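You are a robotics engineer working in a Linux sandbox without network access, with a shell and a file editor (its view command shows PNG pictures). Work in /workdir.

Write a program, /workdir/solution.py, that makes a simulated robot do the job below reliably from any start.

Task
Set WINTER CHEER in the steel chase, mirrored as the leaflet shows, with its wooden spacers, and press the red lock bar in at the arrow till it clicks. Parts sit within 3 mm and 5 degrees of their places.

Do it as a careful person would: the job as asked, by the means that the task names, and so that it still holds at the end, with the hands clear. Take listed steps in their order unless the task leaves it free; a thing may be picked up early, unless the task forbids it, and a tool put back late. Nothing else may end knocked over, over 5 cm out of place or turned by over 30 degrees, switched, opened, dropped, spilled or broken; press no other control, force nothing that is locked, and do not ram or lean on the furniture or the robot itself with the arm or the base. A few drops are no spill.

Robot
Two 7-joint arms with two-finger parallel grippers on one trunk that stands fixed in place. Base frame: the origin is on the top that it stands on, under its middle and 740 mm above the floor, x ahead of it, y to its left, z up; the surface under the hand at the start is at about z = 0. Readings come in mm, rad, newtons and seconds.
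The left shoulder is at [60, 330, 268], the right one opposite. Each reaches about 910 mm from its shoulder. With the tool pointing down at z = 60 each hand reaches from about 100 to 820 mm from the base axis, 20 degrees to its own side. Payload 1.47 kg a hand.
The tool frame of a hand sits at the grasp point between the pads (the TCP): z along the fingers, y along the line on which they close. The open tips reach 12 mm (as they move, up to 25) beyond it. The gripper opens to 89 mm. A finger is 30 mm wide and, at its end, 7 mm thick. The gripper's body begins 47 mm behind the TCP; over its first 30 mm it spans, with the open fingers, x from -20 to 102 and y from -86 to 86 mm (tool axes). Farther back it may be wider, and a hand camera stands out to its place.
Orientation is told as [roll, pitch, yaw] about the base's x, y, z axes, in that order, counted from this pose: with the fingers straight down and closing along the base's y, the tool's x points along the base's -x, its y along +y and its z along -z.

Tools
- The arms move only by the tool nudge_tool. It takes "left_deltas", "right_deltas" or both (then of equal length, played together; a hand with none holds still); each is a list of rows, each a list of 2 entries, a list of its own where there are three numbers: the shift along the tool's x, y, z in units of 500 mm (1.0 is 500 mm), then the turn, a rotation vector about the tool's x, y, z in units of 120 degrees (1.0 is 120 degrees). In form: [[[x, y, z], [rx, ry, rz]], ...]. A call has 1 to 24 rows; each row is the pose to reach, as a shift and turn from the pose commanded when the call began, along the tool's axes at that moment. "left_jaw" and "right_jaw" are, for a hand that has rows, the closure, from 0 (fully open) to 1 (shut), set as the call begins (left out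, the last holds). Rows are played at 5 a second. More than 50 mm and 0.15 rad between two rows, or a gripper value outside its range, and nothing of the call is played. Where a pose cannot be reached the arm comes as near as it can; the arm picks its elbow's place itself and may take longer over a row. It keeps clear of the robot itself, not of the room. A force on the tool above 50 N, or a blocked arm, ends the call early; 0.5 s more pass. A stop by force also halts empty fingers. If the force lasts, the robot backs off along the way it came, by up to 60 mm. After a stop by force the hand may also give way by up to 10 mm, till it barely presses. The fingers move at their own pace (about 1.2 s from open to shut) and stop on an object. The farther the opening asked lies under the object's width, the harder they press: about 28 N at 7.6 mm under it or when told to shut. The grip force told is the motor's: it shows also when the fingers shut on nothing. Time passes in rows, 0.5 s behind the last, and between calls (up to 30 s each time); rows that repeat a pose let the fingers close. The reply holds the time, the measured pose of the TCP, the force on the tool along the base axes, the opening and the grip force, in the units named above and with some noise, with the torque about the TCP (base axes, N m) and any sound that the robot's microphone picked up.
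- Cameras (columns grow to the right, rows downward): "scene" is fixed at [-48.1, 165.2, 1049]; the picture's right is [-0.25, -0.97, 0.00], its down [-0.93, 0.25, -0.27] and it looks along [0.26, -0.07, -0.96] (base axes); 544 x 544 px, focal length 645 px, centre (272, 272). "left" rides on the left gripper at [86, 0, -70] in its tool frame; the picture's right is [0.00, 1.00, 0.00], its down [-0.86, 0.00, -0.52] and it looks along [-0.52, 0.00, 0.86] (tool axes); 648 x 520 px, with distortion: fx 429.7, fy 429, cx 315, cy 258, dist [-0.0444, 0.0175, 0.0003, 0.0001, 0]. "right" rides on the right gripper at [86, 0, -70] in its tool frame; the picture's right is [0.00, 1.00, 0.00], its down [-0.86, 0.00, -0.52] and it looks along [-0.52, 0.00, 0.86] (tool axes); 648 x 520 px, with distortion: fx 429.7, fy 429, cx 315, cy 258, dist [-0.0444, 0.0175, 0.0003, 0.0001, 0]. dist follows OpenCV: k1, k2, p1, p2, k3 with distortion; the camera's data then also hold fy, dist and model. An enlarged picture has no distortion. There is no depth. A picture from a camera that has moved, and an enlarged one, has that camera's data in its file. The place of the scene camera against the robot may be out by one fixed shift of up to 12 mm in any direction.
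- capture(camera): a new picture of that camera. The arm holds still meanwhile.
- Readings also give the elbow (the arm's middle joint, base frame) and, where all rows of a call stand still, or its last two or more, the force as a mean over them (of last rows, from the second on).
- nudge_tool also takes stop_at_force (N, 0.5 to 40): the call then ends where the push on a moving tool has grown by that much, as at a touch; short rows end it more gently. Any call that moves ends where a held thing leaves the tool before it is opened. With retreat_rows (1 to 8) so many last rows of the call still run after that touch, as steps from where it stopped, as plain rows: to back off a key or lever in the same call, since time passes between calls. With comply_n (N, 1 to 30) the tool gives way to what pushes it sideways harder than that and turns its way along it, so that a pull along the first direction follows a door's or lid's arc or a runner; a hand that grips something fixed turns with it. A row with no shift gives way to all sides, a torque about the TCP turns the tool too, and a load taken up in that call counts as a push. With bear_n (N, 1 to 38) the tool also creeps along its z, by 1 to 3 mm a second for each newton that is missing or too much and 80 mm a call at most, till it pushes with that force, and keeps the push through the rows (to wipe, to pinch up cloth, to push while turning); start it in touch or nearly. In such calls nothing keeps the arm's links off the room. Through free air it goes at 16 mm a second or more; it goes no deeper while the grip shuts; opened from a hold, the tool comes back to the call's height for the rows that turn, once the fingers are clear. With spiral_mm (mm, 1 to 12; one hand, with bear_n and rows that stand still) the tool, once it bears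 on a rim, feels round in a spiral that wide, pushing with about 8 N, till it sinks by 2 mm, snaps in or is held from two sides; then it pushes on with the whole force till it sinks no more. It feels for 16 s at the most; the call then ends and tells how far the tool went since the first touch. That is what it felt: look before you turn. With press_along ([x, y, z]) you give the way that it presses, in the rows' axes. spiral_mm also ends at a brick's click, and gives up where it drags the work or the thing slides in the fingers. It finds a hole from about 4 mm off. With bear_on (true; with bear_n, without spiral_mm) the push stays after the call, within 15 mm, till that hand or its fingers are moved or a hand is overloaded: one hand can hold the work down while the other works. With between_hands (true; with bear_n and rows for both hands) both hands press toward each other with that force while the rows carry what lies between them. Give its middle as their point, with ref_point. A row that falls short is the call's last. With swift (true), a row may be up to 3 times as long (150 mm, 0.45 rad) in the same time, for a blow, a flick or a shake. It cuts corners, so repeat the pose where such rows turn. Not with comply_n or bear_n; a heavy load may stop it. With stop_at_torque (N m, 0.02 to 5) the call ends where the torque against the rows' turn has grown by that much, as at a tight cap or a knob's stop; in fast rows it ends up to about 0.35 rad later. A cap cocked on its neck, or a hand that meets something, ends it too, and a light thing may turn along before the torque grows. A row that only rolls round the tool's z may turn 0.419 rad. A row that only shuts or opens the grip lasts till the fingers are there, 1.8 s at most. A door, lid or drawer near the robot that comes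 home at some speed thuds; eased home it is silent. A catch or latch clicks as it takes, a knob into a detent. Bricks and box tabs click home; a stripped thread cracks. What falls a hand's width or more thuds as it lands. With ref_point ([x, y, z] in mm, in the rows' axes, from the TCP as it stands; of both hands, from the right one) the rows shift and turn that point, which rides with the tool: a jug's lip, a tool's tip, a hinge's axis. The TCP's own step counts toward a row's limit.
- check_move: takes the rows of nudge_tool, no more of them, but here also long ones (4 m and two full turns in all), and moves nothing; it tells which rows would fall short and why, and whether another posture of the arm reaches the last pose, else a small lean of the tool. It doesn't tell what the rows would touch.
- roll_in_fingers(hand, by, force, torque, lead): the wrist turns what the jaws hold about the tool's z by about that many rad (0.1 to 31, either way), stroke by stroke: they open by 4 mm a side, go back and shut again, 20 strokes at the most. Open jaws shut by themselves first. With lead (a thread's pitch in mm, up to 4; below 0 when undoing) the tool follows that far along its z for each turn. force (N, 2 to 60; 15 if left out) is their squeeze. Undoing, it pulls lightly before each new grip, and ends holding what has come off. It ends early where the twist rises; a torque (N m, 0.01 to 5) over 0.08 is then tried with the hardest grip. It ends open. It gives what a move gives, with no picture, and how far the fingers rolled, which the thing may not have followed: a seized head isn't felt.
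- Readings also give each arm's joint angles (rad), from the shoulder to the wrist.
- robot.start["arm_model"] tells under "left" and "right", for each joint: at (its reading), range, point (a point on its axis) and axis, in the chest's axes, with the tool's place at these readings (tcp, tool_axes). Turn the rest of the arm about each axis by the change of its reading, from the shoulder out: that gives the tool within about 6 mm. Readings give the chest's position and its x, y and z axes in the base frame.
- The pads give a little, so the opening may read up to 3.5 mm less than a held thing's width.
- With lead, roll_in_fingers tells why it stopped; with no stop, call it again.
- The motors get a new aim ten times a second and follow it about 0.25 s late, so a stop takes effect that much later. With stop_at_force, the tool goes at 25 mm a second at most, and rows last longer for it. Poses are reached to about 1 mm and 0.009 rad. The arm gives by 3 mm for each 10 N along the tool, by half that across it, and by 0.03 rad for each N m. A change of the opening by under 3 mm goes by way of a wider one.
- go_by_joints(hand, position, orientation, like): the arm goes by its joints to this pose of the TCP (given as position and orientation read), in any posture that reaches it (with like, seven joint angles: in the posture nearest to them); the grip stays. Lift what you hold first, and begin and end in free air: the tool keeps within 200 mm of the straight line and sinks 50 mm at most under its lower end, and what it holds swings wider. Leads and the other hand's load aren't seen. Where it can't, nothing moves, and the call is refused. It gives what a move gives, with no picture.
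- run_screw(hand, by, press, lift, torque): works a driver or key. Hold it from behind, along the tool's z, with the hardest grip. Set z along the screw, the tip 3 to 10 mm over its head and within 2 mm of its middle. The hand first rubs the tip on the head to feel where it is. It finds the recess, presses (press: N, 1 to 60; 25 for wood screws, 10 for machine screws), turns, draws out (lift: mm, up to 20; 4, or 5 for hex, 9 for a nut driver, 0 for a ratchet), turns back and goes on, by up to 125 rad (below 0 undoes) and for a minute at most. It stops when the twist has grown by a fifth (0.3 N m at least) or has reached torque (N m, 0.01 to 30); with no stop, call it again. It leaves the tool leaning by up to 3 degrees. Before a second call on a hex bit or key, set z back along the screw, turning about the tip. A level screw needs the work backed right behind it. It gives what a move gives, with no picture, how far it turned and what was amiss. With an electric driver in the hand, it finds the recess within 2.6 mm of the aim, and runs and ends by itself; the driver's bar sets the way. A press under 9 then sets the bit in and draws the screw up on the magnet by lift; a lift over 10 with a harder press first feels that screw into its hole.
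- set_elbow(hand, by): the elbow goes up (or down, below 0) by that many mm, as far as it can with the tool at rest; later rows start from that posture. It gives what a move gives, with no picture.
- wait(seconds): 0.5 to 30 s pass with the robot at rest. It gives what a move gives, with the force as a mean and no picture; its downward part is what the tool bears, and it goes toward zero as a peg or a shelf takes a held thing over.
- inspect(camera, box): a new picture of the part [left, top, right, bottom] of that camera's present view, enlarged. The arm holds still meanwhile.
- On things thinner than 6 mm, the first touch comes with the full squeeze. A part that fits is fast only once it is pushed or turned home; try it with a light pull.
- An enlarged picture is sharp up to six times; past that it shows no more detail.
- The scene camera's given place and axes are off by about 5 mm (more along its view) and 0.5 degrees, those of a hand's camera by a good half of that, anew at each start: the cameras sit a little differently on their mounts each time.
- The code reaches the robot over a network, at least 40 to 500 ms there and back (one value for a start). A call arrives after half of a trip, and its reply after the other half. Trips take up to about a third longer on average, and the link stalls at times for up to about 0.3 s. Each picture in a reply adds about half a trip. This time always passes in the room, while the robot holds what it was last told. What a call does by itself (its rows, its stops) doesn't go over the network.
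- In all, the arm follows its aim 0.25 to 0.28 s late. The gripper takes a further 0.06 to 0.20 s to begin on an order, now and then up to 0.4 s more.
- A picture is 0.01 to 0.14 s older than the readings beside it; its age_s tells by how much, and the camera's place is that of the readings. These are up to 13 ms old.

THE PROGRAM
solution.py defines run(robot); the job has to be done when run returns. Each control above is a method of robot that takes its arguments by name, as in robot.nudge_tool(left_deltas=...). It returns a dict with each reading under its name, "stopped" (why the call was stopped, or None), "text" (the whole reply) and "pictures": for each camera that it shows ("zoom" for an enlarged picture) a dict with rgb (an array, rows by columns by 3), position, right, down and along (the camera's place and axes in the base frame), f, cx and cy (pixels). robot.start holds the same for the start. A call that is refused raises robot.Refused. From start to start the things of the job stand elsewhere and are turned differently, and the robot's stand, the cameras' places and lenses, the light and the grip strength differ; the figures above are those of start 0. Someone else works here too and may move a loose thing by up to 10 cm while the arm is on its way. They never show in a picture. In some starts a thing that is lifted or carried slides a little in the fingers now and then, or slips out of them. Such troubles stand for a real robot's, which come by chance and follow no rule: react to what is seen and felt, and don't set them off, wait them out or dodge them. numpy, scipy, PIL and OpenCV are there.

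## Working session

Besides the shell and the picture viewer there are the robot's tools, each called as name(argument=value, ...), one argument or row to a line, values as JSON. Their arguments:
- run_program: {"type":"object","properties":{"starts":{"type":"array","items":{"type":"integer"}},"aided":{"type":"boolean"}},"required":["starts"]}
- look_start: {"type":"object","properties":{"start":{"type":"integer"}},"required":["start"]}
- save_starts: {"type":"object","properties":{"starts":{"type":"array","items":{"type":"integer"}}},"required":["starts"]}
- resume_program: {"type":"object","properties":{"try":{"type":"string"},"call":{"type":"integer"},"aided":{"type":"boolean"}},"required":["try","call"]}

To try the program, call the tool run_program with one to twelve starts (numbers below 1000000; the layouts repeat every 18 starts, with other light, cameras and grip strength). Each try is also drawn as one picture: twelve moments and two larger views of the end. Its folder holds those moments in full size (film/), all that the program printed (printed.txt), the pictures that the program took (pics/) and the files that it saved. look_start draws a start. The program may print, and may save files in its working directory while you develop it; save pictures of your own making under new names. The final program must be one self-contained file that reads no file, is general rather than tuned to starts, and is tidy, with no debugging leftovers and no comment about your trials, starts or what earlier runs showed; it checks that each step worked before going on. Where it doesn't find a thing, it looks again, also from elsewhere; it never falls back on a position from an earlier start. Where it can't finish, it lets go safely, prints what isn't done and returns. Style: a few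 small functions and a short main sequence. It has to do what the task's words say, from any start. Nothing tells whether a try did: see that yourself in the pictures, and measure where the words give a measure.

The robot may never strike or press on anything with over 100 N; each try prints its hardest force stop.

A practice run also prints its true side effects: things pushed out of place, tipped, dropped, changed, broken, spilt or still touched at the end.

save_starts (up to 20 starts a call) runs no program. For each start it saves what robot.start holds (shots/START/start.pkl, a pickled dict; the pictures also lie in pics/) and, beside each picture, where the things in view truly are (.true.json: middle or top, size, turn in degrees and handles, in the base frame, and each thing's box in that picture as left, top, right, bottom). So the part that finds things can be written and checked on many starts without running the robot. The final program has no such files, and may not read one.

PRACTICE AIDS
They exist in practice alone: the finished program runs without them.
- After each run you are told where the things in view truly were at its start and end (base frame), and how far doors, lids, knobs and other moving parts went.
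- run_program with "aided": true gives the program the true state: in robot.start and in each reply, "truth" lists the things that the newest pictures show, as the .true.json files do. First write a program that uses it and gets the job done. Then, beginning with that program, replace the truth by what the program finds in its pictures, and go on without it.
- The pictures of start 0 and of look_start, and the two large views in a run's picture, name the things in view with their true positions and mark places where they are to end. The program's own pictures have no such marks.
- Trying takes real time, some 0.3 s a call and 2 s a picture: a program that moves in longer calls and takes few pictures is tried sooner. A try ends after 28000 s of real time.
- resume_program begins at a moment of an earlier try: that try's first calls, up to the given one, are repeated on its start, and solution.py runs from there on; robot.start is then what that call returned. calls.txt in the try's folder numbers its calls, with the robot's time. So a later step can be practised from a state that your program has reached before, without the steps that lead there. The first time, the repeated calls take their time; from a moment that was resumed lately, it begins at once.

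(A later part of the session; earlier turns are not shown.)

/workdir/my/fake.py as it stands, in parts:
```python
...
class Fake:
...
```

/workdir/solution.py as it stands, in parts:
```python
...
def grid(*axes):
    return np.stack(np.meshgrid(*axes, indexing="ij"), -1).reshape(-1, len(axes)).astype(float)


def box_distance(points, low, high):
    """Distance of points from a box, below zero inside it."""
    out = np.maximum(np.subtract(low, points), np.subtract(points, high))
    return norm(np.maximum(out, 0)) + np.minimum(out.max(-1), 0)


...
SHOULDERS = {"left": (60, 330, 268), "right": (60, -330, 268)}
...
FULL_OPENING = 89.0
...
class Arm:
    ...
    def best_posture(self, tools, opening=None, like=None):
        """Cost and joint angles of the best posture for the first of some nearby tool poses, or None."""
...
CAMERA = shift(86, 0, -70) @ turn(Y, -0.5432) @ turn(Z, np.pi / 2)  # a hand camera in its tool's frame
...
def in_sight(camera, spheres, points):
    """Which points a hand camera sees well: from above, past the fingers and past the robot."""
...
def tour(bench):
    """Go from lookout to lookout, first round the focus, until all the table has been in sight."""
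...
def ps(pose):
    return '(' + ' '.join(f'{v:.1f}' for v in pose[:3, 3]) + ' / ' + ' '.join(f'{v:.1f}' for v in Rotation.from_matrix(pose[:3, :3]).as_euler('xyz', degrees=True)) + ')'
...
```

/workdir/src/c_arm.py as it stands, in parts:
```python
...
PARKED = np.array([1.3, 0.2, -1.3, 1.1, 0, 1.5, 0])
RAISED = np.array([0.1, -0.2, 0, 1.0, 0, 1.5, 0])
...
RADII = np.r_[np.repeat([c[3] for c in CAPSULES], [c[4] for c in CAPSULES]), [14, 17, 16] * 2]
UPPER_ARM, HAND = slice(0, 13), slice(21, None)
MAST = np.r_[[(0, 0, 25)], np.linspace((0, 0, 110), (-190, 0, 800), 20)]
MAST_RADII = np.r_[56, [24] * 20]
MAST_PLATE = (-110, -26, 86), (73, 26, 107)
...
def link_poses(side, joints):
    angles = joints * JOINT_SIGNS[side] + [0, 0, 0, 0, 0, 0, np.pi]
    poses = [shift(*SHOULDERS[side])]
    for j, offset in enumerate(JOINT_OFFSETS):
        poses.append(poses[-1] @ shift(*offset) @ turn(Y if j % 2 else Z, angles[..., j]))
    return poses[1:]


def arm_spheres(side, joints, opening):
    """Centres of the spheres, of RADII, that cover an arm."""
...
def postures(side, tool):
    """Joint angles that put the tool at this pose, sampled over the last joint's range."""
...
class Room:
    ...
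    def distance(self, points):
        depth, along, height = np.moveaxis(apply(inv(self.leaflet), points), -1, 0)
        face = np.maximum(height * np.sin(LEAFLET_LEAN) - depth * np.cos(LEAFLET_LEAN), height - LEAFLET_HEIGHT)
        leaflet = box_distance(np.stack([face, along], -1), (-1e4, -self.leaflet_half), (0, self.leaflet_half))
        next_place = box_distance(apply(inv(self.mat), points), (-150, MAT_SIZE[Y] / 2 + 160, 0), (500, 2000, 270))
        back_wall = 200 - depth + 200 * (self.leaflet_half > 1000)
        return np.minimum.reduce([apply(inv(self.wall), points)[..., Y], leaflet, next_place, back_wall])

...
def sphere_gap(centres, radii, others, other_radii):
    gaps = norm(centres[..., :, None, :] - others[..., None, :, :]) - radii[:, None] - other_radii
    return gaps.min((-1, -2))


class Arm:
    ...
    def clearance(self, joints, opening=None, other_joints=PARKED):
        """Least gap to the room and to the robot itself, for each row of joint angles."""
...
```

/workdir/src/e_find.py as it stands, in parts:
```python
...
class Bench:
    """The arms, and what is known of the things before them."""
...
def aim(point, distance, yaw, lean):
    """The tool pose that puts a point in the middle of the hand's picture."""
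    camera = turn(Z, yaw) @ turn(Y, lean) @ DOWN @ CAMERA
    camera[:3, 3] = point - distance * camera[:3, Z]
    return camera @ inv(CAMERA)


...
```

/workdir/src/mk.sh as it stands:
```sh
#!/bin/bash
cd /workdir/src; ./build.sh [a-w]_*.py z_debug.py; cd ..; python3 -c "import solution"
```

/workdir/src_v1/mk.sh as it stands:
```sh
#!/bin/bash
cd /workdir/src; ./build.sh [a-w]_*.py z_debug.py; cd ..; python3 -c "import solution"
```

```bash
cd /workdir; for s in 0 1 4 10; do echo == $s; cat runs/015_start$s/log.txt | cut -c1-330; cat runs/015_start$s/calls.txt | cut -c1-300; done; grep -n PARKED src_v1/*.py
```

```text
== 0
4 room 0.0 (210.0 -250.0 0.0 / 0.0 0.0 -11.5) 0.0 (110.6 -135.5 0.0 / 0.0 0.0 -8.6) 0.0 (17.9 -618.2 0.0 / 0.0 0.0 -0.0)
11 room 0.0 (210.0 -250.0 0.0 / 0.0 0.0 -11.5) 0.0 (110.6 -135.5 0.0 / 0.0 0.0 -8.6) 0.0 (17.9 -618.2 0.0 / 0.0 0.0 -0.0)
16 room 0.0 (210.0 -250.0 0.0 / 0.0 0.0 -11.5) 0.0 (110.6 -135.5 0.0 / 0.0 0.0 -8.6) 0.0 (17.9 -618.2 0.0 / 0.0 0.0 -0.0)
24 leg left 14.9 (592.5 265.8 579.2 / -167.5 -27.3 -6.3) off 0.07 err [-0.04 -0.78  0.32] w 89.1 
27 leg right 18.6 (592.2 -266.5 579.2 / 167.6 -27.2 5.8) off 0.09 err [-0.34  0.08  0.32] w 88.8 
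1 14.9 s go_by_joints
2 18.6 s go_by_joints
== 1
7 room 0.0 (210.0 -250.0 0.0 / 0.0 0.0 -11.5) 0.0 (110.6 -135.5 0.0 / 0.0 0.0 -8.6) 0.0 (17.9 -618.2 0.0 / 0.0 0.0 -0.0)
17 room 0.0 (210.0 -250.0 0.0 / 0.0 0.0 -11.5) 0.0 (110.6 -135.5 0.0 / 0.0 0.0 -8.6) 0.0 (17.9 -618.2 0.0 / 0.0 0.0 -0.0)
23 room 0.0 (210.0 -250.0 0.0 / 0.0 0.0 -11.5) 0.0 (110.6 -135.5 0.0 / 0.0 0.0 -8.6) 0.0 (17.9 -618.2 0.0 / 0.0 0.0 -0.0)
31 leg left 15.5 (592.7 266.8 578.8 / -167.4 -27.4 -6.2) off 0.1 err [ 0.16  0.22 -0.08] w 88.5 
34 leg right 19.4 (592.1 -266.5 579.5 / 167.5 -27.3 6.2) off 0.07 err [-0.44  0.08  0.62] w 88.8 
1 15.5 s go_by_joints
2 19.4 s go_by_joints
== 4
7 room 0.0 (210.0 -250.0 0.0 / 0.0 0.0 -11.5) 0.0 (110.6 -135.5 0.0 / 0.0 0.0 -8.6) 0.0 (17.9 -618.2 0.0 / 0.0 0.0 -0.0)
14 room 0.0 (210.0 -250.0 0.0 / 0.0 0.0 -11.5) 0.0 (110.6 -135.5 0.0 / 0.0 0.0 -8.6) 0.0 (17.9 -618.2 0.0 / 0.0 0.0 -0.0)
18 room 0.0 (210.0 -250.0 0.0 / 0.0 0.0 -11.5) 0.0 (110.6 -135.5 0.0 / 0.0 0.0 -8.6) 0.0 (17.9 -618.2 0.0 / 0.0 0.0 -0.0)
26 leg left 15.4 (592.8 266.5 578.9 / -167.4 -27.3 -6.1) off 0.07 err [ 0.26 -0.08  0.02] w 88.9 
29 leg right 19.1 (592.2 -267.3 579.3 / 167.8 -27.4 6.1) off 0.06 err [-0.34 -0.72  0.42] w 88.7 
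1 15.4 s go_by_joints
2 19.1 s go_by_joints
== 10
7 room 0.0 (210.0 -250.0 0.0 / 0.0 0.0 -11.5) 0.0 (110.6 -135.5 0.0 / 0.0 0.0 -8.6) 0.0 (17.9 -618.2 0.0 / 0.0 0.0 -0.0)
17 room 0.0 (210.0 -250.0 0.0 / 0.0 0.0 -11.5) 0.0 (110.6 -135.5 0.0 / 0.0 0.0 -8.6) 0.0 (17.9 -618.2 0.0 / 0.0 0.0 -0.0)
23 room 0.0 (210.0 -250.0 0.0 / 0.0 0.0 -11.5) 0.0 (110.6 -135.5 0.0 / 0.0 0.0 -8.6) 0.0 (17.9 -618.2 0.0 / 0.0 0.0 -0.0)
32 leg left 14.9 (587.5 270.2 512.1 / -163.9 -17.2 -28.9) off 0.28 err [ -5.04   3.62 -66.78] w 89.0 stops so far: 1, the hardest at 65 N | stopped (left hand): the force on the tool passed its limit at 65 N (the readings are from after the stop); th
35 leg right 18.2 (591.0 -246.4 531.2 / 163.9 -20.6 25.7) off 0.21 err [ -1.54  20.18 -47.68] w 88.8 stops so far: 2, the hardest at 65 N | stopped (right hand): the force on the tool passed its limit at 50 N (the readings are from after the stop); t
1 14.9 s go_by_joints
2 18.2 s go_by_joints
src_v1/c_arm.py:9:PARKED = np.array([0.1, -0.2, 0, 1.0, 0, 1.5, 0])
src_v1/c_arm.py:126:    def clearance(self, joints, opening=None, other_joints=PARKED):
src_v1/c_arm.py:179:        yield np.r_[PARKED[:6], middle[6]], 4
src_v1/c_arm.py:217:        if abs(self.joints - PARKED)[[1, 3, 5]].max() > 0.3:
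src_v1/c_arm.py:218:            for joints in self.route(PARKED):
src_v1/e_find.py:32:    options = [(arm.best_posture([tool], like=(arm.joints + PARKED) / 2), arm) for arm in arms for tool in tools]
src_v1/e_find.py:49:            robot = np.r_[arm_spheres(arm.side, found[1], FULL_OPENING), arm_spheres(arm.other.side, PARKED, FULL_OPENING)]
src_v1/f_hand.py:186:    found = reach(arm, target @ inv(hold), plan.grip.width + 8, like=0.7 * arm.joints + 0.3 * PARKED)
src_v1/x_shapes.py:6:        f = arm.best_posture([cam @ inv(CAMERA)], FULL_OPENING, like=arm.joints * .5 + PARKED * .5)
src_v1/x_survey.py:8:            out.append((arm, found[1], camera, np.r_[arm_spheres(arm.side, found[1], FULL_OPENING), arm_spheres(arm.other.side, PARKED, FULL_OPENING)], found[0]))
```

View /workdir/runs/015_start10/film.png

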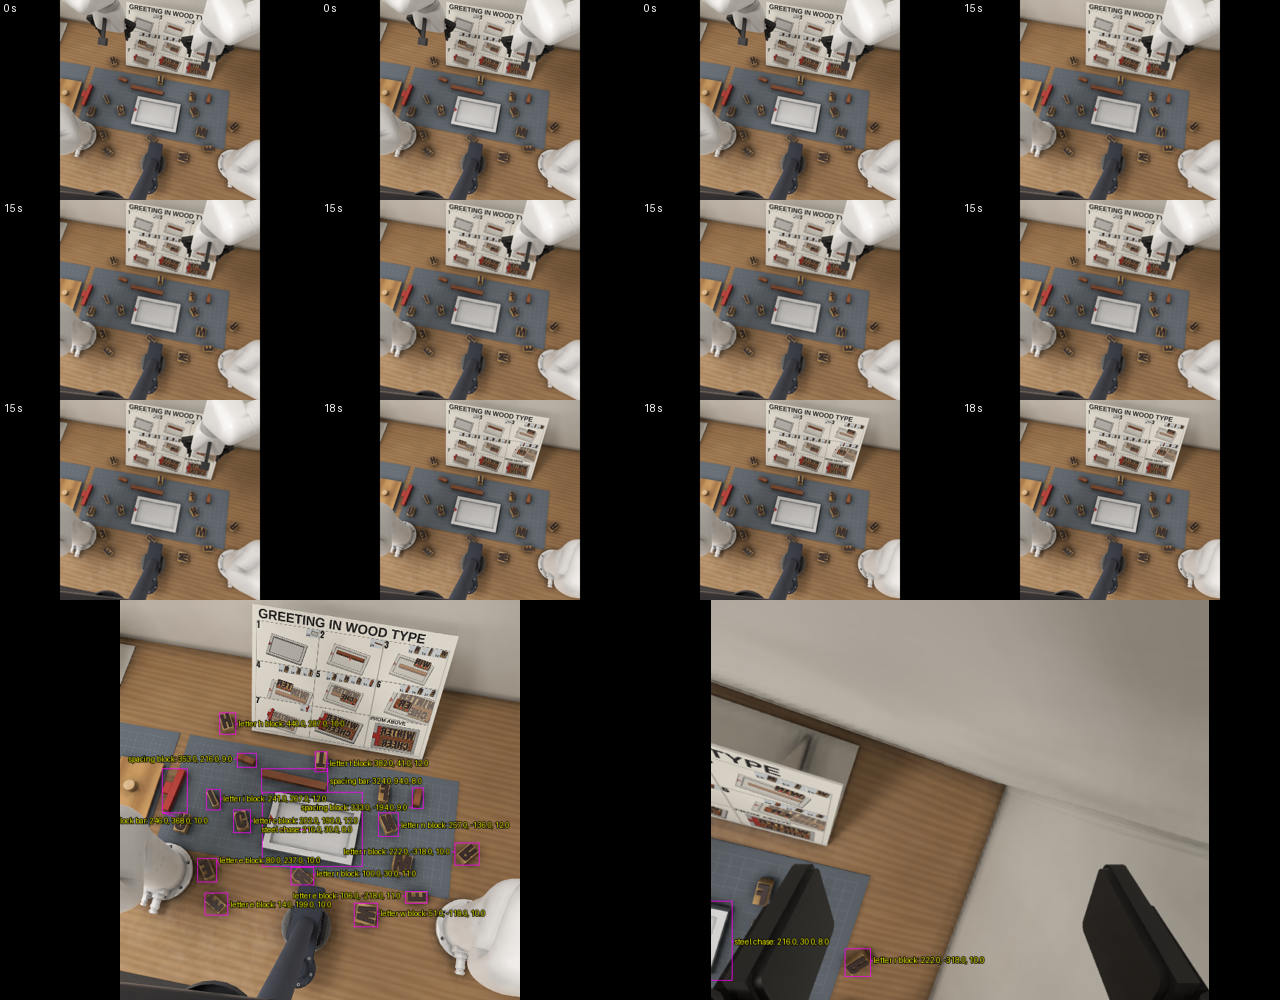

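```bash
cd /workdir; grep -n -A22 "^class Room" src_v1/c_arm.py; cat my/fake.py | head -60; cat my/geo.py; cat > my/t20.py <<'E'
import sys; sys.path.insert(0,'/workdir'); sys.path.insert(0,'/workdir/my')
from solution import *
for n,q in (('P',PARKED),('R',RAISED)):
    L=link_poses('right',q); print(n,[ps(l) for l in (L[3],L[5],L[6])]); s=arm_spheres('right',q,89); print((s+RADII[:,None]).max(0),(s-RADII[:,None]).min(0))
E
cd my; python3 t20.py
```

```text
78:class Room:
79-    """What stands round the work. Until it has been seen, it is taken to be as near as it can be."""
80-    wall: np.ndarray = field(default_factory=lambda: shift(y=-475))  # its y points into the room
81-    leaflet: np.ndarray = field(default_factory=lambda: shift(400))  # the middle of its foot, x pointing behind it
82-    leaflet_half: float = 2000.0
83-    mat: np.ndarray = field(default_factory=lambda: shift(300))
84-
85-    def distance(self, points):
86-        depth, along, height = np.moveaxis(apply(inv(self.leaflet), points), -1, 0)
87-        face = np.maximum(height * np.sin(LEAFLET_LEAN) - depth * np.cos(LEAFLET_LEAN), height - LEAFLET_HEIGHT)
88-        leaflet = box_distance(np.stack([face, along], -1), (-1e4, -self.leaflet_half), (0, self.leaflet_half))
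89-        next_place = box_distance(apply(inv(self.mat), points), (-150, MAT_SIZE[Y] / 2 + 160, 0), (500, 2000, 270))
90-        back_wall = 200 - depth + 200 * (self.leaflet_half > 1000)
91-        return np.minimum.reduce([apply(inv(self.wall), points)[..., Y], leaflet, next_place, back_wall])
92-
93-    def ground(self, points):
94-        """Height of the mat or of the bare table under points."""
95-        return np.where((abs(apply(inv(self.mat), points)[..., :2]) < MAT_SIZE / 2).all(-1), 0.0, -2.0)
96-
97-
98-def sphere_gap(centres, radii, others, other_radii):
99-    gaps = norm(centres[..., :, None, :] - others[..., None, :, :]) - radii[:, None] - other_radii
100-    return gaps.min((-1, -2))
import sys,os; sys.path.insert(0,'/workdir'); sys.path.insert(0,'/workdir/my')
import solution as S, numpy as np, geo
from scipy.spatial.transform import Rotation
class Fake:
    class Refused(Exception): pass
    def __init__(s,k): s.start=geo.start(k); s.r=dict(s.start)
    def go_by_joints(s,hand,position,orientation,like):
        s.r=dict(s.r); s.r[hand+'_position']=position; s.r[hand+'_orientation']=orientation; s.r[hand+'_joint angles']=like; return s.r
    def capture(s,camera): return s.start
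if __name__=='__main__':
    os.chdir('/tmp')
    for side in ('left','right'):
        q=np.array([.3,-.5,.4,2,.3,1,.52]); T=S.link_poses(side,q)[6]; Q=S.postures(side,T)
        print(len(Q),abs(S.link_poses(side,Q)[6]-T).max(),abs(Q-q).max(1).min())
    for k in range(18):
        print(k,end=' '); S.log('start',k); S.run(Fake(k))
import numpy as np, cv2, pickle, json
def project(c,P):
    P=np.asarray(P,float)-c['position']
    z=P@c['along']; x=P@c['right']/z; y=P@c['down']/z
    if 'dist' in c:
        k1,k2,p1,p2,k3=c['dist']; r=x*x+y*y; g=1+k1*r+k2*r*r+k3*r**3
        x,y=x*g+2*p1*x*y+p2*(r+2*x*x), y*g+p1*(r+2*y*y)+2*p2*x*y
    u=np.stack([c['cx']+c['f']*x,c['cy']+c.get('fy',c['f'])*y],-1)
    u[z<=0]=-1e4
    return u
def top(c,x0,x1,y0,y1,z,s):
    X,Y=np.meshgrid(np.arange(x1,x0,-1/s),np.arange(y1,y0,-1/s),indexing='ij')
    u=project(c,np.stack([X,Y,X*0+z],-1)).astype(np.float32)-0.5
    return cv2.remap(c['rgb'],u[...,0],u[...,1],cv2.INTER_CUBIC)
def truth(s):
    T={}
    for c in ('scene','left','right'):
        for t in json.load(open(f'/workdir/shots/{s}/pics/000_{c}.true.json'))['things']:
            T[(t['name'],tuple(t['centre']))]=t
    return list(T.values())
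def start(s): return pickle.load(open(f'/workdir/shots/{s}/start.pkl','rb'))
P ['(128.0 -274.2 552.4 / -25.7 63.8 -23.1)', '(409.6 -232.6 758.0 / -167.6 27.4 -173.9)', '(592.5 -266.6 578.9 / 167.6 -27.4 6.1)']
[ 658.24 -169.81  841.9 ] [ -71.08 -407.7   -44.  ]
R ['(53.3 -330.7 565.6 / 0.0 45.8 5.7)', '(244.0 -311.5 859.8 / -180.0 48.2 -174.3)', '(477.5 -288.1 752.0 / 180.0 -48.2 5.7)']
[ 501.16 -196.4   965.48] [ -34.48 -465.27  -44.  ]
```

```bash
cd /workdir/my; cat > t20.py <<'E'
import sys,os; sys.path.insert(0,'/workdir'); sys.path.insert(0,'/workdir/my')
from solution import *
import solution as S, fake
for n,q in (('P',PARKED),('R',RAISED),('a',[1.3,.2,-1.3,.7,0,1.5,0]),('b',[1.0,-.2,-1.0,.9,0,1.5,0]),('c',[.9,-.3,-.9,1.1,0,1.5,0])):
    q=np.array(q,float)
    L=link_poses('right',q); print(n,[ps(l) for l in (L[3],L[5],L[6])]); s=arm_spheres('right',q,89); print((s+RADII[:,None]).max(0),(s-RADII[:,None]).min(0))
os.chdir('/tmp')
b=Bench(fake.Fake(0))
cells = grid(np.arange(0, 620, 25), np.arange(b.room.wall[Y, 3], 470, 25), [20])
for arm, x, y, yaw in itertools.product(b.arms, (130, 270, 410), (-150, 0, 160, 320), range(4)):
    y = SHOULDERS[arm.side][Y] - y * np.sign(SHOULDERS[arm.side][Y])
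    tool = aim(np.array((x, y, 400.)), 0, yaw * np.pi / 2, 0.35)
    f=arm.best_posture([tool], FULL_OPENING)
    if f:
        robot = np.r_[arm_spheres(arm.side, f[1], FULL_OPENING), arm_spheres(arm.other.side, PARKED, FULL_OPENING)]
        print(arm.side,x,y,yaw,f, in_sight(tool@CAMERA,robot,cells).sum())
E
python3 t20.py | head -40; grep -n -B1 -A8 "^def aim" ../src_v1/e_find.py
```

```text
P ['(128.0 -274.2 552.4 / -25.7 63.8 -23.1)', '(409.6 -232.6 758.0 / -167.6 27.4 -173.9)', '(592.5 -266.6 578.9 / 167.6 -27.4 6.1)']
[ 658.24 -169.81  841.9 ] [ -71.08 -407.7   -44.  ]
R ['(53.3 -330.7 565.6 / 0.0 45.8 5.7)', '(244.0 -311.5 859.8 / -180.0 48.2 -174.3)', '(477.5 -288.1 752.0 / 180.0 -48.2 5.7)']
[ 501.16 -196.4   965.48] [ -34.48 -465.27  -44.  ]
a ['(128.0 -274.2 552.4 / -15.0 42.2 -9.9)', '(305.7 -215.3 849.5 / -162.8 49.6 -166.5)', '(545.2 -232.6 754.4 / 162.8 -49.6 13.5)']
[ 563.1  -138.96  956.31] [ -71.08 -407.7   -44.  ]
b ['(80.7 -379.5 560.8 / 13.6 44.5 10.1)', '(270.2 -427.2 852.6 / 165.6 47.8 169.7)', '(505.7 -407.4 748.4 / -165.6 -47.8 -10.3)']
[ 528.4  -232.78  957.91] [ -73.13 -523.49  -44.  ]
c ['(57.8 -399.0 557.6 / 21.2 50.2 17.9)', '(282.0 -456.8 821.6 / 162.3 40.5 169.5)', '(502.6 -421.1 692.3 / -162.3 -40.5 -10.5)']
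[ 540.29 -226.27  919.96] [ -76.87 -552.42  -44.  ]
22-
23:def aim(point, distance, yaw, lean):
24-    """The tool pose that puts a point in the middle of the hand's picture."""
25-    camera = turn(Z, yaw) @ turn(Y, lean) @ DOWN @ CAMERA
26-    camera[:3, 3] = point - distance * camera[:3, Z]
27-    return camera @ inv(CAMERA)
28-
29-
30-def go_to_one(arms, tools):
31-    """Bring one of the arms to whichever of the tool poses is the easiest to reach."""
```

```bash
cd /workdir/my; cat > t20.py <<'E'
import sys,os; sys.path.insert(0,'/workdir'); sys.path.insert(0,'/workdir/my')
from solution import *
import solution as S, fake
os.chdir('/tmp')
b=Bench(fake.Fake(0))
arm=b.arms[1]
tool = aim(np.array((270, -170, 400.)), 0, 0, 0.35)
print(ps(tool))
q=postures('right',tool); print(len(q)); print(q[::10]); print(arm.clearance(q[::10],89))
own=arm_spheres('right',q[::10],89)
print((b.room.distance(own)-RADII).min(-1), (box_distance(own,*MAST_PLATE)-RADII).min(-1))
print(sphere_gap(own[:, HAND], RADII[HAND], own[:, UPPER_ARM], RADII[UPPER_ARM]))
print(sphere_gap(own,RADII,arm_spheres('left',PARKED,89),RADII), sphere_gap(own,RADII,MAST,MAST_RADII))
print(arm.best_posture([tool],89))
E
python3 t20.py | head -60; sed -n 120,160p ../src_v1/c_arm.py
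```

```text
(326.8 -170.0 304.8 / -180.0 -20.1 -180.0)
0
[]
[]
[] []
[]
[] []
None
        reached = commanded is not None and not reply["stopped"] and norm(untwist(inv(commanded) @ self.tool)) < 3
        self.commanded = commanded if reached else self.tool

    def spheres(self):
        return arm_spheres(self.side, self.joints, self.opening)

    def clearance(self, joints, opening=None, other_joints=PARKED):
        """Least gap to the room and to the robot itself, for each row of joint angles."""
        own = arm_spheres(self.side, joints, self.opening if opening is None else opening)
        others = np.r_[arm_spheres(self.other.side, other_joints, FULL_OPENING), MAST]
        body = np.concatenate([own, apply(link_poses(self.side, joints)[6], self.load)], -2)
        radii = np.r_[RADII, np.full(len(self.load), 2)]
        fixed = np.minimum(self.room.distance(body), box_distance(body, *MAST_PLATE))
        return np.minimum.reduce([
            (fixed - radii).min(-1), (own[:, 7:-6, Z] - RADII[7:-6]).min(-1) - CLUTTER / 2,
            sphere_gap(body, radii, others, np.r_[RADII, MAST_RADII]),
            sphere_gap(own[:, HAND], RADII[HAND], own[:, UPPER_ARM], RADII[UPPER_ARM])])

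    def best_posture(self, tools, opening=None, like=None):
        """Cost and joint angles of the best posture for the first of some nearby tool poses, or None."""
        joints = postures(self.side, tools[0])
        if like is None:
            cost = joints ** 2 @ (0.15, 0.1, 0.25, 0, 0.25, 0, 0.05)
        else:
            cost = norm(joints - like) ** 2
        order = np.argsort(cost)[:70]
        joints, cost, gap = joints[order], cost[order], np.inf
        for tool in tools:
            there = postures(self.side, tool)
            if not len(joints) or not len(there):
                return None
            steps = norm(joints[:, None] - there)
            gap = np.minimum(gap, np.where(steps.min(1) < 0.9, self.clearance(there[steps.argmin(1)], opening), -1))
        cost = np.where(gap > 3, cost + np.maximum(30 - gap, 0) / 10, np.inf)
        return (cost.min(), joints[cost.argmin()]) if np.isfinite(cost.min()) else None

    def lowest(self, joints):
        """Height of the lowest finger tip or held corner."""
        reach = self.opening / 2 + 7
        tips = grid((-15, 15), (-reach, reach), [tip_depth(self.opening)])
        return apply(link_poses(self.side, joints)[6], np.r_[tips, self.load])[..., Z].min(-1)
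```

```bash
cd /workdir; diff <(sed -n '/^def postures/,/^# ---/p' src_v1/c_arm.py) <(sed -n '/^def postures/,/^# ---/p' src/c_arm.py); grep -n "JOINT_LOW =\|JOINT_HIGH =" src_v1/c_arm.py
```

```text
3c3
<     q7, wrist_branch, lean = grid(np.arange(-2.8, 2.8, 0.04), (1, -1), (1, -1)).T
---
>     q7, lean = grid(np.arange(-2.8, 2.8, 0.04), (1, -1)).T
13c13
<         q6 = np.arctan2(-rx, rz) + wrist_branch * np.arccos(along / np.hypot(rx, rz))
---
>         q6 = np.arctan2(-rx, rz) + np.arccos(along / np.hypot(rx, rz))
7:JOINT_LOW = np.array([-1.6, -1.85, -2.2, 0.6, -2.2, 0.05, -2.8])
8:JOINT_HIGH = np.array([2.8, 1.85, 2.8, 3.15, 2.8, 2.9, 2.8])
```

```bash
cd /workdir/src; sed -i 's/q7, lean = grid(np.arange(-2.8, 2.8, 0.04), (1, -1)).T/q7, wrist, lean = grid(np.arange(-2.8, 2.8, 0.04), (1, -1), (1, -1)).T/; s/q6 = np.arctan2(-rx, rz) + np.arccos/q6 = np.arctan2(-rx, rz) + wrist * np.arccos/; s/back_wall = 200 - depth + 200 \* (self.leaflet_half > 1000)/back_wall = 200 - depth/; s/^PARKED = .*/PARKED = np.array([1.2, 0.05, -1.2, 0.85, 0, 1.5, 0])/' c_arm.py; ./mk.sh; cd ../my; cat > t20.py <<'E'
import sys,os; sys.path.insert(0,'/workdir'); sys.path.insert(0,'/workdir/my')
from solution import *
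import solution as S, fake
os.chdir('/tmp')
q=PARKED; L=link_poses('right',q); print([ps(l) for l in (L[3],L[5],L[6])]); s=arm_spheres('right',q,89); print((s+RADII[:,None]).max(0),(s-RADII[:,None]).min(0))
class F(fake.Fake):
    def nudge_tool(s,**k): return s.r
for k in (0,10,14):
    b=Bench(F(k)); t=time.time()
    for arm in itertools.islice(tour(b),6): print(k,arm.side,ps(arm.tool),arm.joints, time.time()-t)
E
python3 t20.py | head -60; grep -h '^[0-9]* room' ../runs/01[0-4]*/log.txt
```

```text
['(117.8 -316.4 559.7 / -4.1 49.7 -3.1)', '(329.1 -303.2 839.9 / -176.3 44.3 -177.4)', '(555.9 -308.9 716.5 / 176.3 -44.3 2.6)']
[ 587.81 -219.21  941.9 ] [ -68.56 -451.29  -44.  ]
0 right (220.1 -181.5 281.8 / 180.0 -20.1 -0.0) [ 0.04 -1.49  0.53  2.75  0.47  1.49  0.24] 6.194574356079102
0 right (360.1 -21.5 281.8 / 180.0 -20.1 0.0) [ 0.4  -0.37  0.46  2.3  -0.12  0.94  0.92] 6.33008337020874
0 right (193.6 -21.5 281.8 / 180.0 -20.1 180.0) [ 0.36 -0.39  0.51  2.2   0.44  1.54 -2.4 ] 6.339561223983765
0 right (416.8 -284.7 281.8 / -180.0 -20.1 -90.0) [-0.1  -0.36  0.38  2.24 -0.21  1.33  1.88] 6.353037357330322
0 right (416.8 -78.3 281.8 / 180.0 -20.1 90.0) [ 0.02 -0.29  0.4   2.22  0.49  1.09 -1.36] 7.150541305541992
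0 right (193.6 -341.5 281.8 / 180.0 -20.1 180.0) [-0.53 -0.97  0.3   2.56  0.12  1.86  2.76] 7.1621479988098145
10 right (329.0 -154.3 325.4 / -180.0 -20.1 -0.0) [ 0.06 -0.9   0.46  2.5   0.23  1.16  0.36] 0.8326032161712646
10 right (162.6 5.7 325.4 / -180.0 -20.1 -180.0) [ 0.54 -0.35  0.43  2.08  0.42  1.61 -2.24] 0.8393416404724121
10 right (385.8 -257.6 325.4 / 180.0 -20.1 -90.0) [ 0.01 -0.43  0.35  2.17 -0.19  1.5   1.92] 5.723126649856567
10 right (329.0 5.7 325.4 / 180.0 -20.1 -0.0) [ 0.5  -0.37  0.46  2.17 -0.14  1.1   1.  ] 5.72768235206604
10 right (385.8 62.4 325.4 / 180.0 -20.1 -90.0) [ 0.88  0.39  0.14  1.24 -0.24  1.81  2.56] 5.733642101287842
10 left (385.8 438.9 325.4 / 180.0 -20.1 90.0) [-0.28 -0.53  0.15  2.3  -0.28  1.32  1.48] 6.019788503646851
14 right (358.5 -158.5 306.9 / 180.0 -20.1 0.0) [ 0.06 -0.8   0.45  2.52  0.2   1.05  0.36] 0.6655490398406982
14 right (192.1 1.5 306.9 / 180.0 -20.1 180.0) [ 0.58 -0.3   0.36  2.09  0.38  1.55 -2.28] 0.6723248958587646
14 right (415.3 -261.7 306.9 / -180.0 -20.1 -90.0) [-0.05 -0.34  0.38  2.15 -0.21  1.42  1.92] 5.996610403060913
14 right (332.1 1.5 306.9 / -180.0 -20.1 -180.0) [ 0.17  0.04  0.59  1.76  0.22  1.6  -2.4 ] 6.013696670532227
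14 left (275.3 548.3 306.9 / -180.0 -20.1 -90.0) [-0.35 -0.42 -0.5   2.16  0.05  1.61 -2.36] 6.403751611709595
14 right (415.3 -55.3 306.9 / -180.0 -20.1 90.0) [ 0.06 -0.27  0.41  2.13  0.46  1.14 -1.28] 6.981348276138306
41 room 1.19 (309.0 35.0 0.0 / 0.0 0.0 0.0) 1.26 (172.0 3.0 0.0 / 0.0 0.0 -0.6) 1.32 (0.0 -530.0 0.0 / 0.0 0.0 0.0)
38 room 1.2 (309.0 35.0 0.0 / 0.0 0.0 0.0) 1.3 (172.0 3.0 0.0 / 0.0 0.0 -0.6) 1.32 (0.0 -530.0 0.0 / 0.0 0.0 0.0)
38 room 1.36 (357.0 35.0 0.0 / 0.0 0.0 0.0) 1.36 (175.0 9.0 0.0 / 0.0 0.0 0.0) 1.14 (0.0 -533.0 0.0 / 0.0 0.0 0.0)
40 room 1.21 (306.0 -13.0 0.0 / 0.0 0.0 0.0) 1.23 (178.0 -3.0 0.0 / 0.0 0.0 0.0) 0.57 (0.0 -530.0 0.0 / 0.0 0.0 0.0)
31 room 0.98 (255.0 38.0 0.0 / 0.0 0.0 -0.6) 0.89 (178.2 -18.0 0.0 / 0.0 0.0 0.6) 1.37 (0.0 -530.0 0.0 / 0.0 0.0 0.0)
33 room 0.92 (306.0 -160.0 0.0 / 0.0 0.0 0.6) 1.42 (172.0 0.0 0.0 / 0.0 0.0 1.7) 0.14 (0.6 -467.0 0.0 / 0.0 0.0 -0.0)
36 room 1.38 (357.0 35.0 0.0 / 0.0 0.0 0.0) 1.4 (166.0 18.0 0.0 / 0.0 0.0 -0.6) 1.19 (0.0 -527.0 0.0 / 0.0 0.0 0.0)
34 room 1.34 (357.0 -16.0 0.0 / 0.0 0.0 0.0) 1.3 (181.0 -12.0 0.0 / 0.0 0.0 1.1) 0.34 (0.0 -530.0 0.0 / 0.0 0.0 0.0)
43 room 1.35 (357.0 35.0 0.0 / 0.0 0.0 0.0) 1.35 (175.0 9.0 0.0 / 0.0 0.0 0.0) 1.14 (0.0 -533.0 0.0 / 0.0 0.0 0.0)
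44 room 1.19 (309.0 35.0 0.0 / 0.0 0.0 0.0) 1.22 (172.0 3.0 0.0 / 0.0 0.0 -0.6) 1.32 (0.0 -530.0 0.0 / 0.0 0.0 0.0)
43 room 1.19 (309.0 35.0 0.0 / 0.0 0.0 0.0) 1.22 (175.0 3.0 0.0 / 0.0 0.0 0.0) 1.3 (0.0 -530.0 0.0 / 0.0 0.0 0.0)
```

```bash
cd /workdir/my; cat > t21.py <<'E'
import sys,os; sys.path.insert(0,'/workdir'); sys.path.insert(0,'/workdir/my')
from solution import *
for q in ([1.3,.1,-1.3,.8,0,2.1,0],[1.3,.1,-1.3,.9,0,2.1,0],[1.2,.1,-1.2,.85,0,2.1,0]):
    q=np.array(q);L=link_poses('right',q); print([ps(l) for l in (L[3],L[5],L[6])]); s=arm_spheres('right',q,89); print((s+RADII[:,None]).max(0),(s-RADII[:,None]).min(0))
E
python3 t21.py
```

```text
['(120.3 -301.9 558.1 / -8.1 47.1 -5.9)', '(319.8 -273.8 845.8 / -174.4 12.2 -178.7)', '(446.7 -295.3 621.9 / 174.4 -12.2 1.3)']
[ 541.5  -202.09  910.88] [ -71.08 -436.51  -44.  ]
['(120.3 -301.9 558.1 / -9.1 52.8 -7.2)', '(347.6 -275.8 824.5 / -174.4 6.5 -179.3)', '(451.4 -298.5 589.1 / 174.4 -6.5 0.7)']
[ 555.66 -205.14  882.16] [ -71.08 -436.51  -44.  ]
['(123.1 -302.8 557.6 / -8.4 50.5 -6.4)', '(339.4 -276.7 833.0 / -174.6 8.9 -179.1)', '(452.7 -298.1 602.0 / 174.6 -8.9 0.9)']
[ 553.17 -205.02  893.73] [ -68.56 -437.48  -44.  ]
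```

```bash
cd /workdir/src; sed -i 's/^PARKED = .*/PARKED = np.array([1.3, 0.1, -1.3, 0.8, 0, 2.1, 0])/' c_arm.py; ./mk.sh
```

```text
(no output)
```

run_program(
  starts=[0,4,10],
  aided=true,
)

```text
start 0: the program ran to its end; ended at 652 s after 458 calls; force stops 0; side effects: none; picture: runs/016_start0/film.png
truly, at the start (base frame, mm): steel chase middle [321.0, 1.0, 8.0], turned -89.0 degrees; letter w block middle [443.0, -65.0, 12.0], turned 94.0 degrees; letter i block middle [86.0, 188.0, 10.0], turned 178.0 degrees; letter n block middle [79.0, -113.0, 10.0], turned -92.0 degrees; letter t block middle [193.0, -28.0, 10.0], turned 134.0 degrees; letter e block middle [104.0, 48.0, 10.0], turned 87.0 degrees; letter r block middle [364.0, -199.0, 12.0], turned 58.0 degrees; spacing block middle [201.0, 149.0, 8.0], turned 85.0 degrees; letter c block middle [428.0, -214.0, 12.0], turned -97.0 degrees; letter h block middle [193.0, 210.0, 10.0], turned 82.0 degrees; letter e block middle [449.0, 381.0, 12.0], turned 70.0 degrees; letter e block middle [312.0, -317.0, 10.0], turned 76.0 degrees; letter r block middle [469.0, 237.0, 12.0], turned -2.0 degrees; spacing block middle [183.0, -142.0, 7.0], turned 77.0 degrees; spacing bar middle [329.0, 143.0, 8.0], turned -179.0 degrees; lock bar middle [378.0, 269.0, 10.0], turned -21.0 degrees
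truly, at the end (base frame, mm): steel chase middle [321.0, 1.0, 8.0], turned -89.0 degrees; letter w block middle [352.0, -64.0, 20.0], turned -89.0 degrees; letter i block middle [352.0, -37.0, 20.0], turned -89.0 degrees; letter n block middle [352.0, -17.0, 20.0], turned -89.0 degrees; letter t block middle [350.0, 8.0, 20.0], turned -89.0 degrees; letter e block middle [104.0, 48.0, 10.0], turned 87.0 degrees; letter r block middle [350.0, 57.0, 20.0], turned -90.0 degrees; spacing block middle [292.0, -74.0, 17.0], turned -89.0 degrees; letter c block middle [428.0, -214.0, 12.0], turned -97.0 degrees; letter h block middle [193.0, 210.0, 10.0], turned 82.0 degrees; letter e block middle [449.0, 381.0, 12.0], turned 70.0 degrees; letter e block middle [351.0, 32.0, 20.0], turned -90.0 degrees; letter r block middle [469.0, 237.0, 12.0], turned -2.0 degrees; spacing block middle [183.0, -142.0, 7.0], turned 77.0 degrees; spacing bar middle [321.0, -7.0, 16.0], turned 92.0 degrees; lock bar middle [378.0, 269.0, 10.0], turned -21.0 degrees
Not done: the spacer cannot be gripped where it lies. Still to be set and locked: spacer, C, H, E, E, R, spacer, lock bar.

start 4: the program ran to its end; ended at 797 s after 523 calls; force stops 0; side effects: none; picture: runs/016_start4/film.png
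truly, at the start (base frame, mm): steel chase middle [312.0, -10.0, 8.0], turned -90.0 degrees; letter w block middle [175.0, -66.0, 10.0], turned 74.0 degrees; letter i block middle [442.0, -106.0, 12.0], turned 16.0 degrees; letter n block middle [82.0, -61.0, 10.0], turned -152.0 degrees; letter t block middle [125.0, -152.0, 10.0], turned 80.0 degrees; letter e block middle [152.0, 8.0, 10.0], turned 149.0 degrees; letter r block middle [318.0, -307.0, 12.0], turned 111.0 degrees; spacing block middle [478.0, 183.0, 9.0], turned -21.0 degrees; letter c block middle [341.0, -407.0, 10.0], turned 83.0 degrees; letter h block middle [213.0, 129.0, 11.0], turned 85.0 degrees; letter e block middle [132.0, 62.0, 10.0], turned 90.0 degrees; letter e block middle [359.0, -158.0, 12.0], turned 79.0 degrees; letter r block middle [491.0, -13.0, 12.0], turned 4.0 degrees; spacing block middle [560.0, -345.0, 7.0], turned -85.0 degrees; spacing bar middle [427.0, 104.0, 8.0], turned -92.0 degrees; lock bar middle [378.0, 248.0, 10.0], turned -54.0 degrees
truly, at the end (base frame, mm): steel chase middle [312.0, -10.0, 8.0], turned -90.0 degrees; letter w block middle [343.0, -75.0, 20.0], turned -90.0 degrees; letter i block middle [343.0, -48.0, 20.0], turned -90.0 degrees; letter n block middle [343.0, -28.0, 20.0], turned -90.0 degrees; letter t block middle [343.0, -2.0, 20.0], turned -90.0 degrees; letter e block middle [282.0, -17.0, 20.0], turned -90.0 degrees; letter r block middle [343.0, 46.0, 20.0], turned -90.0 degrees; spacing block middle [282.0, 52.0, 17.0], turned 90.0 degrees; letter c block middle [282.0, -68.0, 20.0], turned -90.0 degrees; letter h block middle [281.0, -42.0, 20.0], turned -90.0 degrees; letter e block middle [282.0, 6.0, 20.0], turned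 -90.0 degrees; letter e block middle [343.0, 21.0, 20.0], turned -90.0 degrees; letter r block middle [282.0, 30.0, 20.0], turned -90.0 degrees; spacing block middle [282.0, -88.0, 17.0], turned 90.0 degrees; spacing bar middle [312.0, -18.0, 16.0], turned 90.0 degrees; lock bar middle [312.0, 76.0, 18.0], turned -90.0 degrees

start 10: the program ran to its end; ended at 893 s after 646 calls; force stops 0; side effects: none; picture: runs/016_start10/film.png
truly, at the start (base frame, mm): steel chase middle [216.0, 30.0, 8.0], turned -91.0 degrees; letter w block middle [51.0, -118.0, 10.0], turned 179.0 degrees; letter i block middle [241.0, 267.0, 12.0], turned 128.0 degrees; letter n block middle [257.0, -136.0, 12.0], turned 122.0 degrees; letter t block middle [382.0, 41.0, 12.0], turned 95.0 degrees; letter e block middle [80.0, 237.0, 10.0], turned -51.0 degrees; letter r block middle [222.0, -318.0, 10.0], turned 49.0 degrees; spacing block middle [353.0, 216.0, 9.0], turned 168.0 degrees; letter c block middle [202.0, 190.0, 12.0], turned 116.0 degrees; letter h block middle [440.0, 287.0, 10.0], turned -60.0 degrees; letter e block middle [14.0, 199.0, 10.0], turned 151.0 degrees; letter e block middle [106.0, -218.0, 11.0], turned -170.0 degrees; letter r block middle [100.0, 30.0, 11.0], turned -29.0 degrees; spacing block middle [333.0, -194.0, 9.0], turned -94.0 degrees; spacing bar middle [324.0, 94.0, 8.0], turned -93.0 degrees; lock bar middle [246.0, 368.0, 10.0], turned -95.0 degrees
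truly, at the end (base frame, mm): steel chase middle [216.0, 30.0, 8.0], turned -91.0 degrees; letter w block middle [246.0, -36.0, 20.0], turned -91.0 degrees; letter i block middle [246.0, -9.0, 20.0], turned -91.0 degrees; letter n block middle [246.0, 11.0, 20.0], turned -91.0 degrees; letter t block middle [247.0, 36.0, 20.0], turned -91.0 degrees; letter e block middle [186.0, 23.0, 20.0], turned -91.0 degrees; letter r block middle [247.0, 84.0, 20.0], turned -91.0 degrees; spacing block middle [187.0, 91.0, 17.0], turned -91.0 degrees; letter c block middle [185.0, -28.0, 20.0], turned -91.0 degrees; letter h block middle [185.0, -2.0, 20.0], turned -91.0 degrees; letter e block middle [186.0, 46.0, 20.0], turned -91.0 degrees; letter e block middle [247.0, 60.0, 20.0], turned -91.0 degrees; letter r block middle [187.0, 70.0, 20.0], turned -91.0 degrees; spacing block middle [185.0, -48.0, 17.0], turned 89.0 degrees; spacing bar middle [216.0, 21.0, 16.0], turned 89.0 degrees; lock bar middle [217.0, 115.0, 18.0], turned -91.0 degrees
solution.py:634: RuntimeWarning: Mean of empty slice.
  if seen[labels > 0].mean() < 0.5 or seen[labels == 0].sum() < 15:
  ret = ret.dtype.type(ret / rcount)
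solution.py:641: RuntimeWarning: Mean of empty slice.
  low, high = [values[:, group].mean(1, keepdims=True) for group in (labels < 0, labels > 0)]
  ret = um.true_divide(
```

```bash
cd /workdir; for s in 0 4 10; do echo == $s; grep -E 'TROUBLE|WRONG|PLAN|dropped|gone' runs/016_start$s/log.txt | cut -c1-200 | head -50; done
```

```text
== 0
218 PLAN spacing bar(330.4 149.3 1.1 / 3.5 3.4 1.7) 0.85 0.94; left (0.0 -0.0 30.3 / 180.0 0.0 -0.0) 0.54 direct
255 PLAN W(445.3 -63.7 4.1 / 0.2 1.0 93.4) 0.97 0.81; left (0.0 -0.0 36.9 / 180.0 0.0 -0.0) 0.88 direct
289 PLAN I(84.4 188.1 -1.6 / 0.8 0.2 177.2) 0.97 0.92; right (-10.2 0.0 36.9 / 180.0 0.0 180.0) 3.41 direct
325 PLAN N(76.7 -118.3 -0.6 / -0.1 -1.0 -92.1) 0.97 0.74; left (-4.0 -0.0 36.9 / 180.0 0.0 -0.0) 1.0 direct
364 PLAN T(192.9 -30.8 -0.6 / -0.2 -0.3 133.8) 0.98 0.63; right (-5.3 0.0 36.9 / 180.0 0.0 180.0) 1.13 direct
399 PLAN E(313.9 -318.3 -0.7 / -1.6 -0.1 75.3) 0.95 0.69; right (-5.9 0.0 36.9 / 180.0 0.0 180.0) 1.06 direct
442 PLAN R(364.6 -198.2 2.0 / 0.1 0.1 57.9) 0.96 0.82; right (-4.1 0.0 36.9 / 180.0 0.0 180.0) 1.09 direct
492 PLAN spacer(202.3 148.7 -1.6 / -2.6 1.6 84.5) 0.90 0.76; right (-9.8 -0.0 35.4 / 180.0 0.0 -0.0) 1.57 direct
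536 WRONG [7]
541 TROUBLE2 the spacer cannot be gripped where it lies
549 TROUBLE2 the spacer cannot be gripped where it lies
557 TROUBLE2 the spacer cannot be gripped where it lies
564 TROUBLE2 the spacer cannot be gripped where it lies
571 TROUBLE2 the spacer cannot be gripped where it lies
578 TROUBLE2 the spacer cannot be gripped where it lies
585 TROUBLE2 the spacer cannot be gripped where it lies
592 TROUBLE2 the spacer cannot be gripped where it lies
598 TROUBLE2 the spacer cannot be gripped where it lies
605 TROUBLE2 the spacer cannot be gripped where it lies
612 TROUBLE2 the spacer cannot be gripped where it lies
619 TROUBLE2 the spacer cannot be gripped where it lies
626 TROUBLE2 the spacer cannot be gripped where it lies
632 TROUBLE2 the spacer cannot be gripped where it lies
638 TROUBLE2 the spacer cannot be gripped where it lies
645 TROUBLE2 the spacer cannot be gripped where it lies
== 4
177 PLAN spacing bar(431.4 105.9 0.2 / -2.5 -1.2 88.6) 0.90 0.91; left (0.0 -0.0 30.3 / 180.0 0.0 -0.0) 0.76 direct
221 PLAN W(171.0 -67.2 -4.2 / -0.1 0.4 74.1) 0.97 0.98; right (0.0 -0.0 36.9 / 180.0 0.0 -0.0) 0.88 direct
263 PLAN I(442.5 -103.8 0.5 / 0.6 -0.4 16.1) 0.98 0.92; left (-10.2 -0.0 36.9 / 180.0 0.0 -0.0) 1.35 direct
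300 PLAN N(77.5 -61.9 -3.5 / 0.0 -0.7 -151.5) 0.97 0.92; left (0.0 8.6 32.7 / 180.0 20.1 90.0) 2.51 (445.0 72.0 0.0 / 0.0 0.0 180.0)
342 PLAN N(445.9 71.8 0.3 / 0.3 0.1 -180.0) 0.97 0.92; left (-4.0 -0.0 36.9 / 180.0 0.0 -0.0) 1.09 direct
373 PLAN T(120.8 -153.3 -3.1 / 0.2 1.3 79.8) 0.93 0.97; left (-5.3 -0.0 36.9 / 180.0 0.0 -0.0) 1.63 direct
409 PLAN E(358.6 -156.1 0.1 / -1.1 0.5 78.3) 0.98 0.91; right (-5.9 0.0 36.9 / 180.0 0.0 180.0) 1.16 direct
450 PLAN R(317.5 -306.2 1.4 / -0.3 0.2 111.3) 0.95 0.92; right (-4.1 0.0 36.9 / 180.0 0.0 180.0) 0.85 direct
488 PLAN spacer(561.5 -345.7 -2.1 / -0.7 0.7 94.9) 0.95 0.94; right (-9.8 0.0 35.4 / 180.0 0.0 180.0) 1.25 direct
520 PLAN C(340.3 -406.2 -0.2 / -0.2 0.4 82.7) 0.97 0.90; right (-4.2 -0.0 36.9 / 180.0 0.0 -0.0) 1.17 direct
553 PLAN H(209.3 127.6 -3.1 / -4.2 -0.3 84.7) 0.98 0.96; left (-4.0 -0.0 36.9 / 180.0 0.0 -0.0) 1.19 direct
583 PLAN E(147.8 7.1 -3.4 / 0.3 -0.1 149.0) 0.96 0.98; right (-5.9 0.0 36.9 / 180.0 0.0 180.0) 1.4 direct
611 PLAN E(127.6 60.5 -3.2 / 0.0 0.1 90.0) 0.98 0.90; left (-5.9 0.0 36.9 / 180.0 0.0 180.0) 3.53 direct
638 PLAN R(494.7 -9.9 -0.7 / 1.4 0.0 4.2) 0.95 0.86; right (-4.1 0.0 36.9 / 180.0 0.0 180.0) 1.13 direct
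665 PLAN spacer(482.2 184.2 -0.4 / -1.4 1.8 159.6) 0.96 1.00; right (-9.8 -0.0 35.4 / 180.0 0.0 -0.0) 1.83 direct
691 PLAN lock bar(381.5 249.3 0.0 / 0.2 0.2 -54.2) 0.98 0.87; left (-16.5 -0.0 35.0 / 180.0 0.0 -0.0) 1.61 direct
== 10
206 PLAN spacing bar(318.9 92.4 0.6 / 4.1 -2.9 86.4) 0.89 0.91; left (0.0 -0.0 35.3 / 180.0 0.0 -0.0) 0.84 direct
248 PLAN W(52.5 -114.9 -0.9 / 0.5 0.2 179.5) 0.97 0.93; left (0.0 -0.0 36.9 / 180.0 0.0 -0.0) 2.8 direct
280 PLAN I(241.4 271.2 -0.6 / -1.1 -0.2 127.5) 0.97 0.96; right (-10.2 0.0 36.9 / 180.0 0.0 180.0) 1.69 direct
317 PLAN N(259.3 -139.0 0.9 / 0.2 0.9 122.1) 0.96 0.71; right (-4.0 0.0 36.9 / 180.0 0.0 180.0) 1.11 direct
353 PLAN T(378.6 38.6 2.1 / 0.1 0.9 95.2) 0.98 0.96; left (-5.3 -0.0 36.9 / 180.0 0.0 -0.0) 2.11 direct
387 PLAN E(109.5 -216.1 -1.0 / 1.3 5.4 -169.7) 0.98 0.83; left (-5.8 -0.0 36.9 / 180.0 0.0 -0.0) 3.95 direct
388 TROUBLE the left arm cannot go there: it found no way there; nothing moved
389 TROUBLE2 the left arm cannot go there: it found no way there; nothing moved
392 PLAN E(109.5 -216.1 -1.0 / 1.3 5.4 -169.7) 0.98 0.83; left (-5.9 0.0 36.9 / 180.0 0.0 180.0) 4.33 direct
394 TROUBLE the left arm cannot go there: it found no way there; nothing moved
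394 TROUBLE2 the left arm cannot go there: it found no way there; nothing moved
398 PLAN E(109.5 -216.1 -1.0 / 1.3 5.4 -169.7) 0.98 0.83; left (-5.8 -0.0 36.9 / 180.0 0.0 -0.0) 6.95 direct
399 TROUBLE the left arm cannot go there: it found no way there; nothing moved
400 TROUBLE2 the left arm cannot go there: it found no way there; nothing moved
403 PLAN E(109.5 -216.1 -1.0 / 1.3 5.4 -169.7) 0.98 0.83; left (-5.9 0.0 36.9 / 180.0 0.0 180.0) 7.33 direct
404 TROUBLE the left arm cannot go there: it found no way there; nothing moved
405 TROUBLE2 the left arm cannot go there: it found no way there; nothing moved
408 PLAN E(109.5 -216.1 -1.0 / 1.3 5.4 -169.7) 0.98 0.83; left (-8.2 0.0 31.6 / 180.0 -20.1 -0.0) 2.53 (342.6 -9.9 0.0 / 0.0 0.0 -0.6)
439 PLAN E(342.9 -9.1 0.8 / -0.0 0.1 -0.5) 0.98 0.83; left (-5.8 -0.0 36.9 / 180.0 0.0 -0.0) 1.01 direct
471 PLAN R(217.6 -314.5 -1.6 / -1.1 0.2 49.6) 0.97 0.87; left (-4.0 -0.0 36.9 / 180.0 0.0 -0.0) 1.34 direct
508 PLAN spacer(328.8 -198.9 0.3 / 1.6 1.7 85.1) 0.89 0.97; right (-9.8 0.0 35.4 / 180.0 0.0 180.0) 1.43 direct
538 PLAN C(205.8 194.7 1.3 / -0.8 0.5 115.7) 0.96 0.75; right (-4.2 0.0 36.9 / 180.0 0.0 180.0) 1.35 direct
563 PLAN H(438.5 289.1 -5.0 / -0.3 -0.3 -60.8) 0.96 0.97; left (-4.0 0.0 36.9 / 180.0 0.0 180.0) 1.82 direct
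592 PLAN E(82.8 243.0 -0.4 / 0.9 0.6 -51.5) 0.97 0.89; right (15.7 -0.0 31.6 / 180.0 20.1 -0.0) 4.17 (342.3 -31.9 0.0 / 0.0 0.0 179.4)
622 PLAN E(341.2 -31.6 1.1 / -0.0 0.1 179.5) 0.97 0.89; right (-5.9 0.0 36.9 / 180.0 0.0 180.0) 1.03 direct
644 PLAN E(15.7 204.3 -1.2 / -0.5 0.5 150.3) 0.96 0.84; right (0.0 8.6 32.8 / 180.0 20.1 90.0) 3.02 (343.0 34.1 0.0 / 0.0 0.0 179.4)
670 PLAN E(343.9 34.2 0.9 / -0.1 -0.2 179.6) 0.96 0.84; left (-5.8 -0.0 36.9 / 180.0 0.0 -0.0) 1.26 direct
695 PLAN R(103.6 33.1 -0.5 / 1.0 -4.3 -28.8) 0.95 0.73; right (0.0 22.4 32.7 / 180.0 20.1 90.0) 3.26 (342.8 12.1 0.0 / 0.0 0.0 -0.6)
719 PLAN R(343.2 12.2 0.2 / -0.3 -0.1 -0.7) 0.95 0.73; left (-4.0 -0.0 36.9 / 180.0 0.0 -0.0) 0.93 direct
744 PLAN spacer(349.2 215.0 0.0 / 0.6 -0.9 168.0) 0.96 0.99; left (-9.8 -0.0 35.4 / 180.0 0.0 -0.0) 1.96 direct
767 PLAN lock bar(245.4 370.6 -2.0 / 0.7 -0.3 -95.5) 0.95 0.81; right (8.0 -34.0 34.3 / 180.0 0.0 90.0) 3.31 (342.8 12.1 0.0 / 0.0 0.0 -0.6)
790 PLAN lock bar(342.2 13.0 2.0 / 0.9 -0.9 -0.4) 0.95 0.81; left (-16.5 -0.0 35.0 / 180.0 0.0 -0.0) 1.76 direct
```

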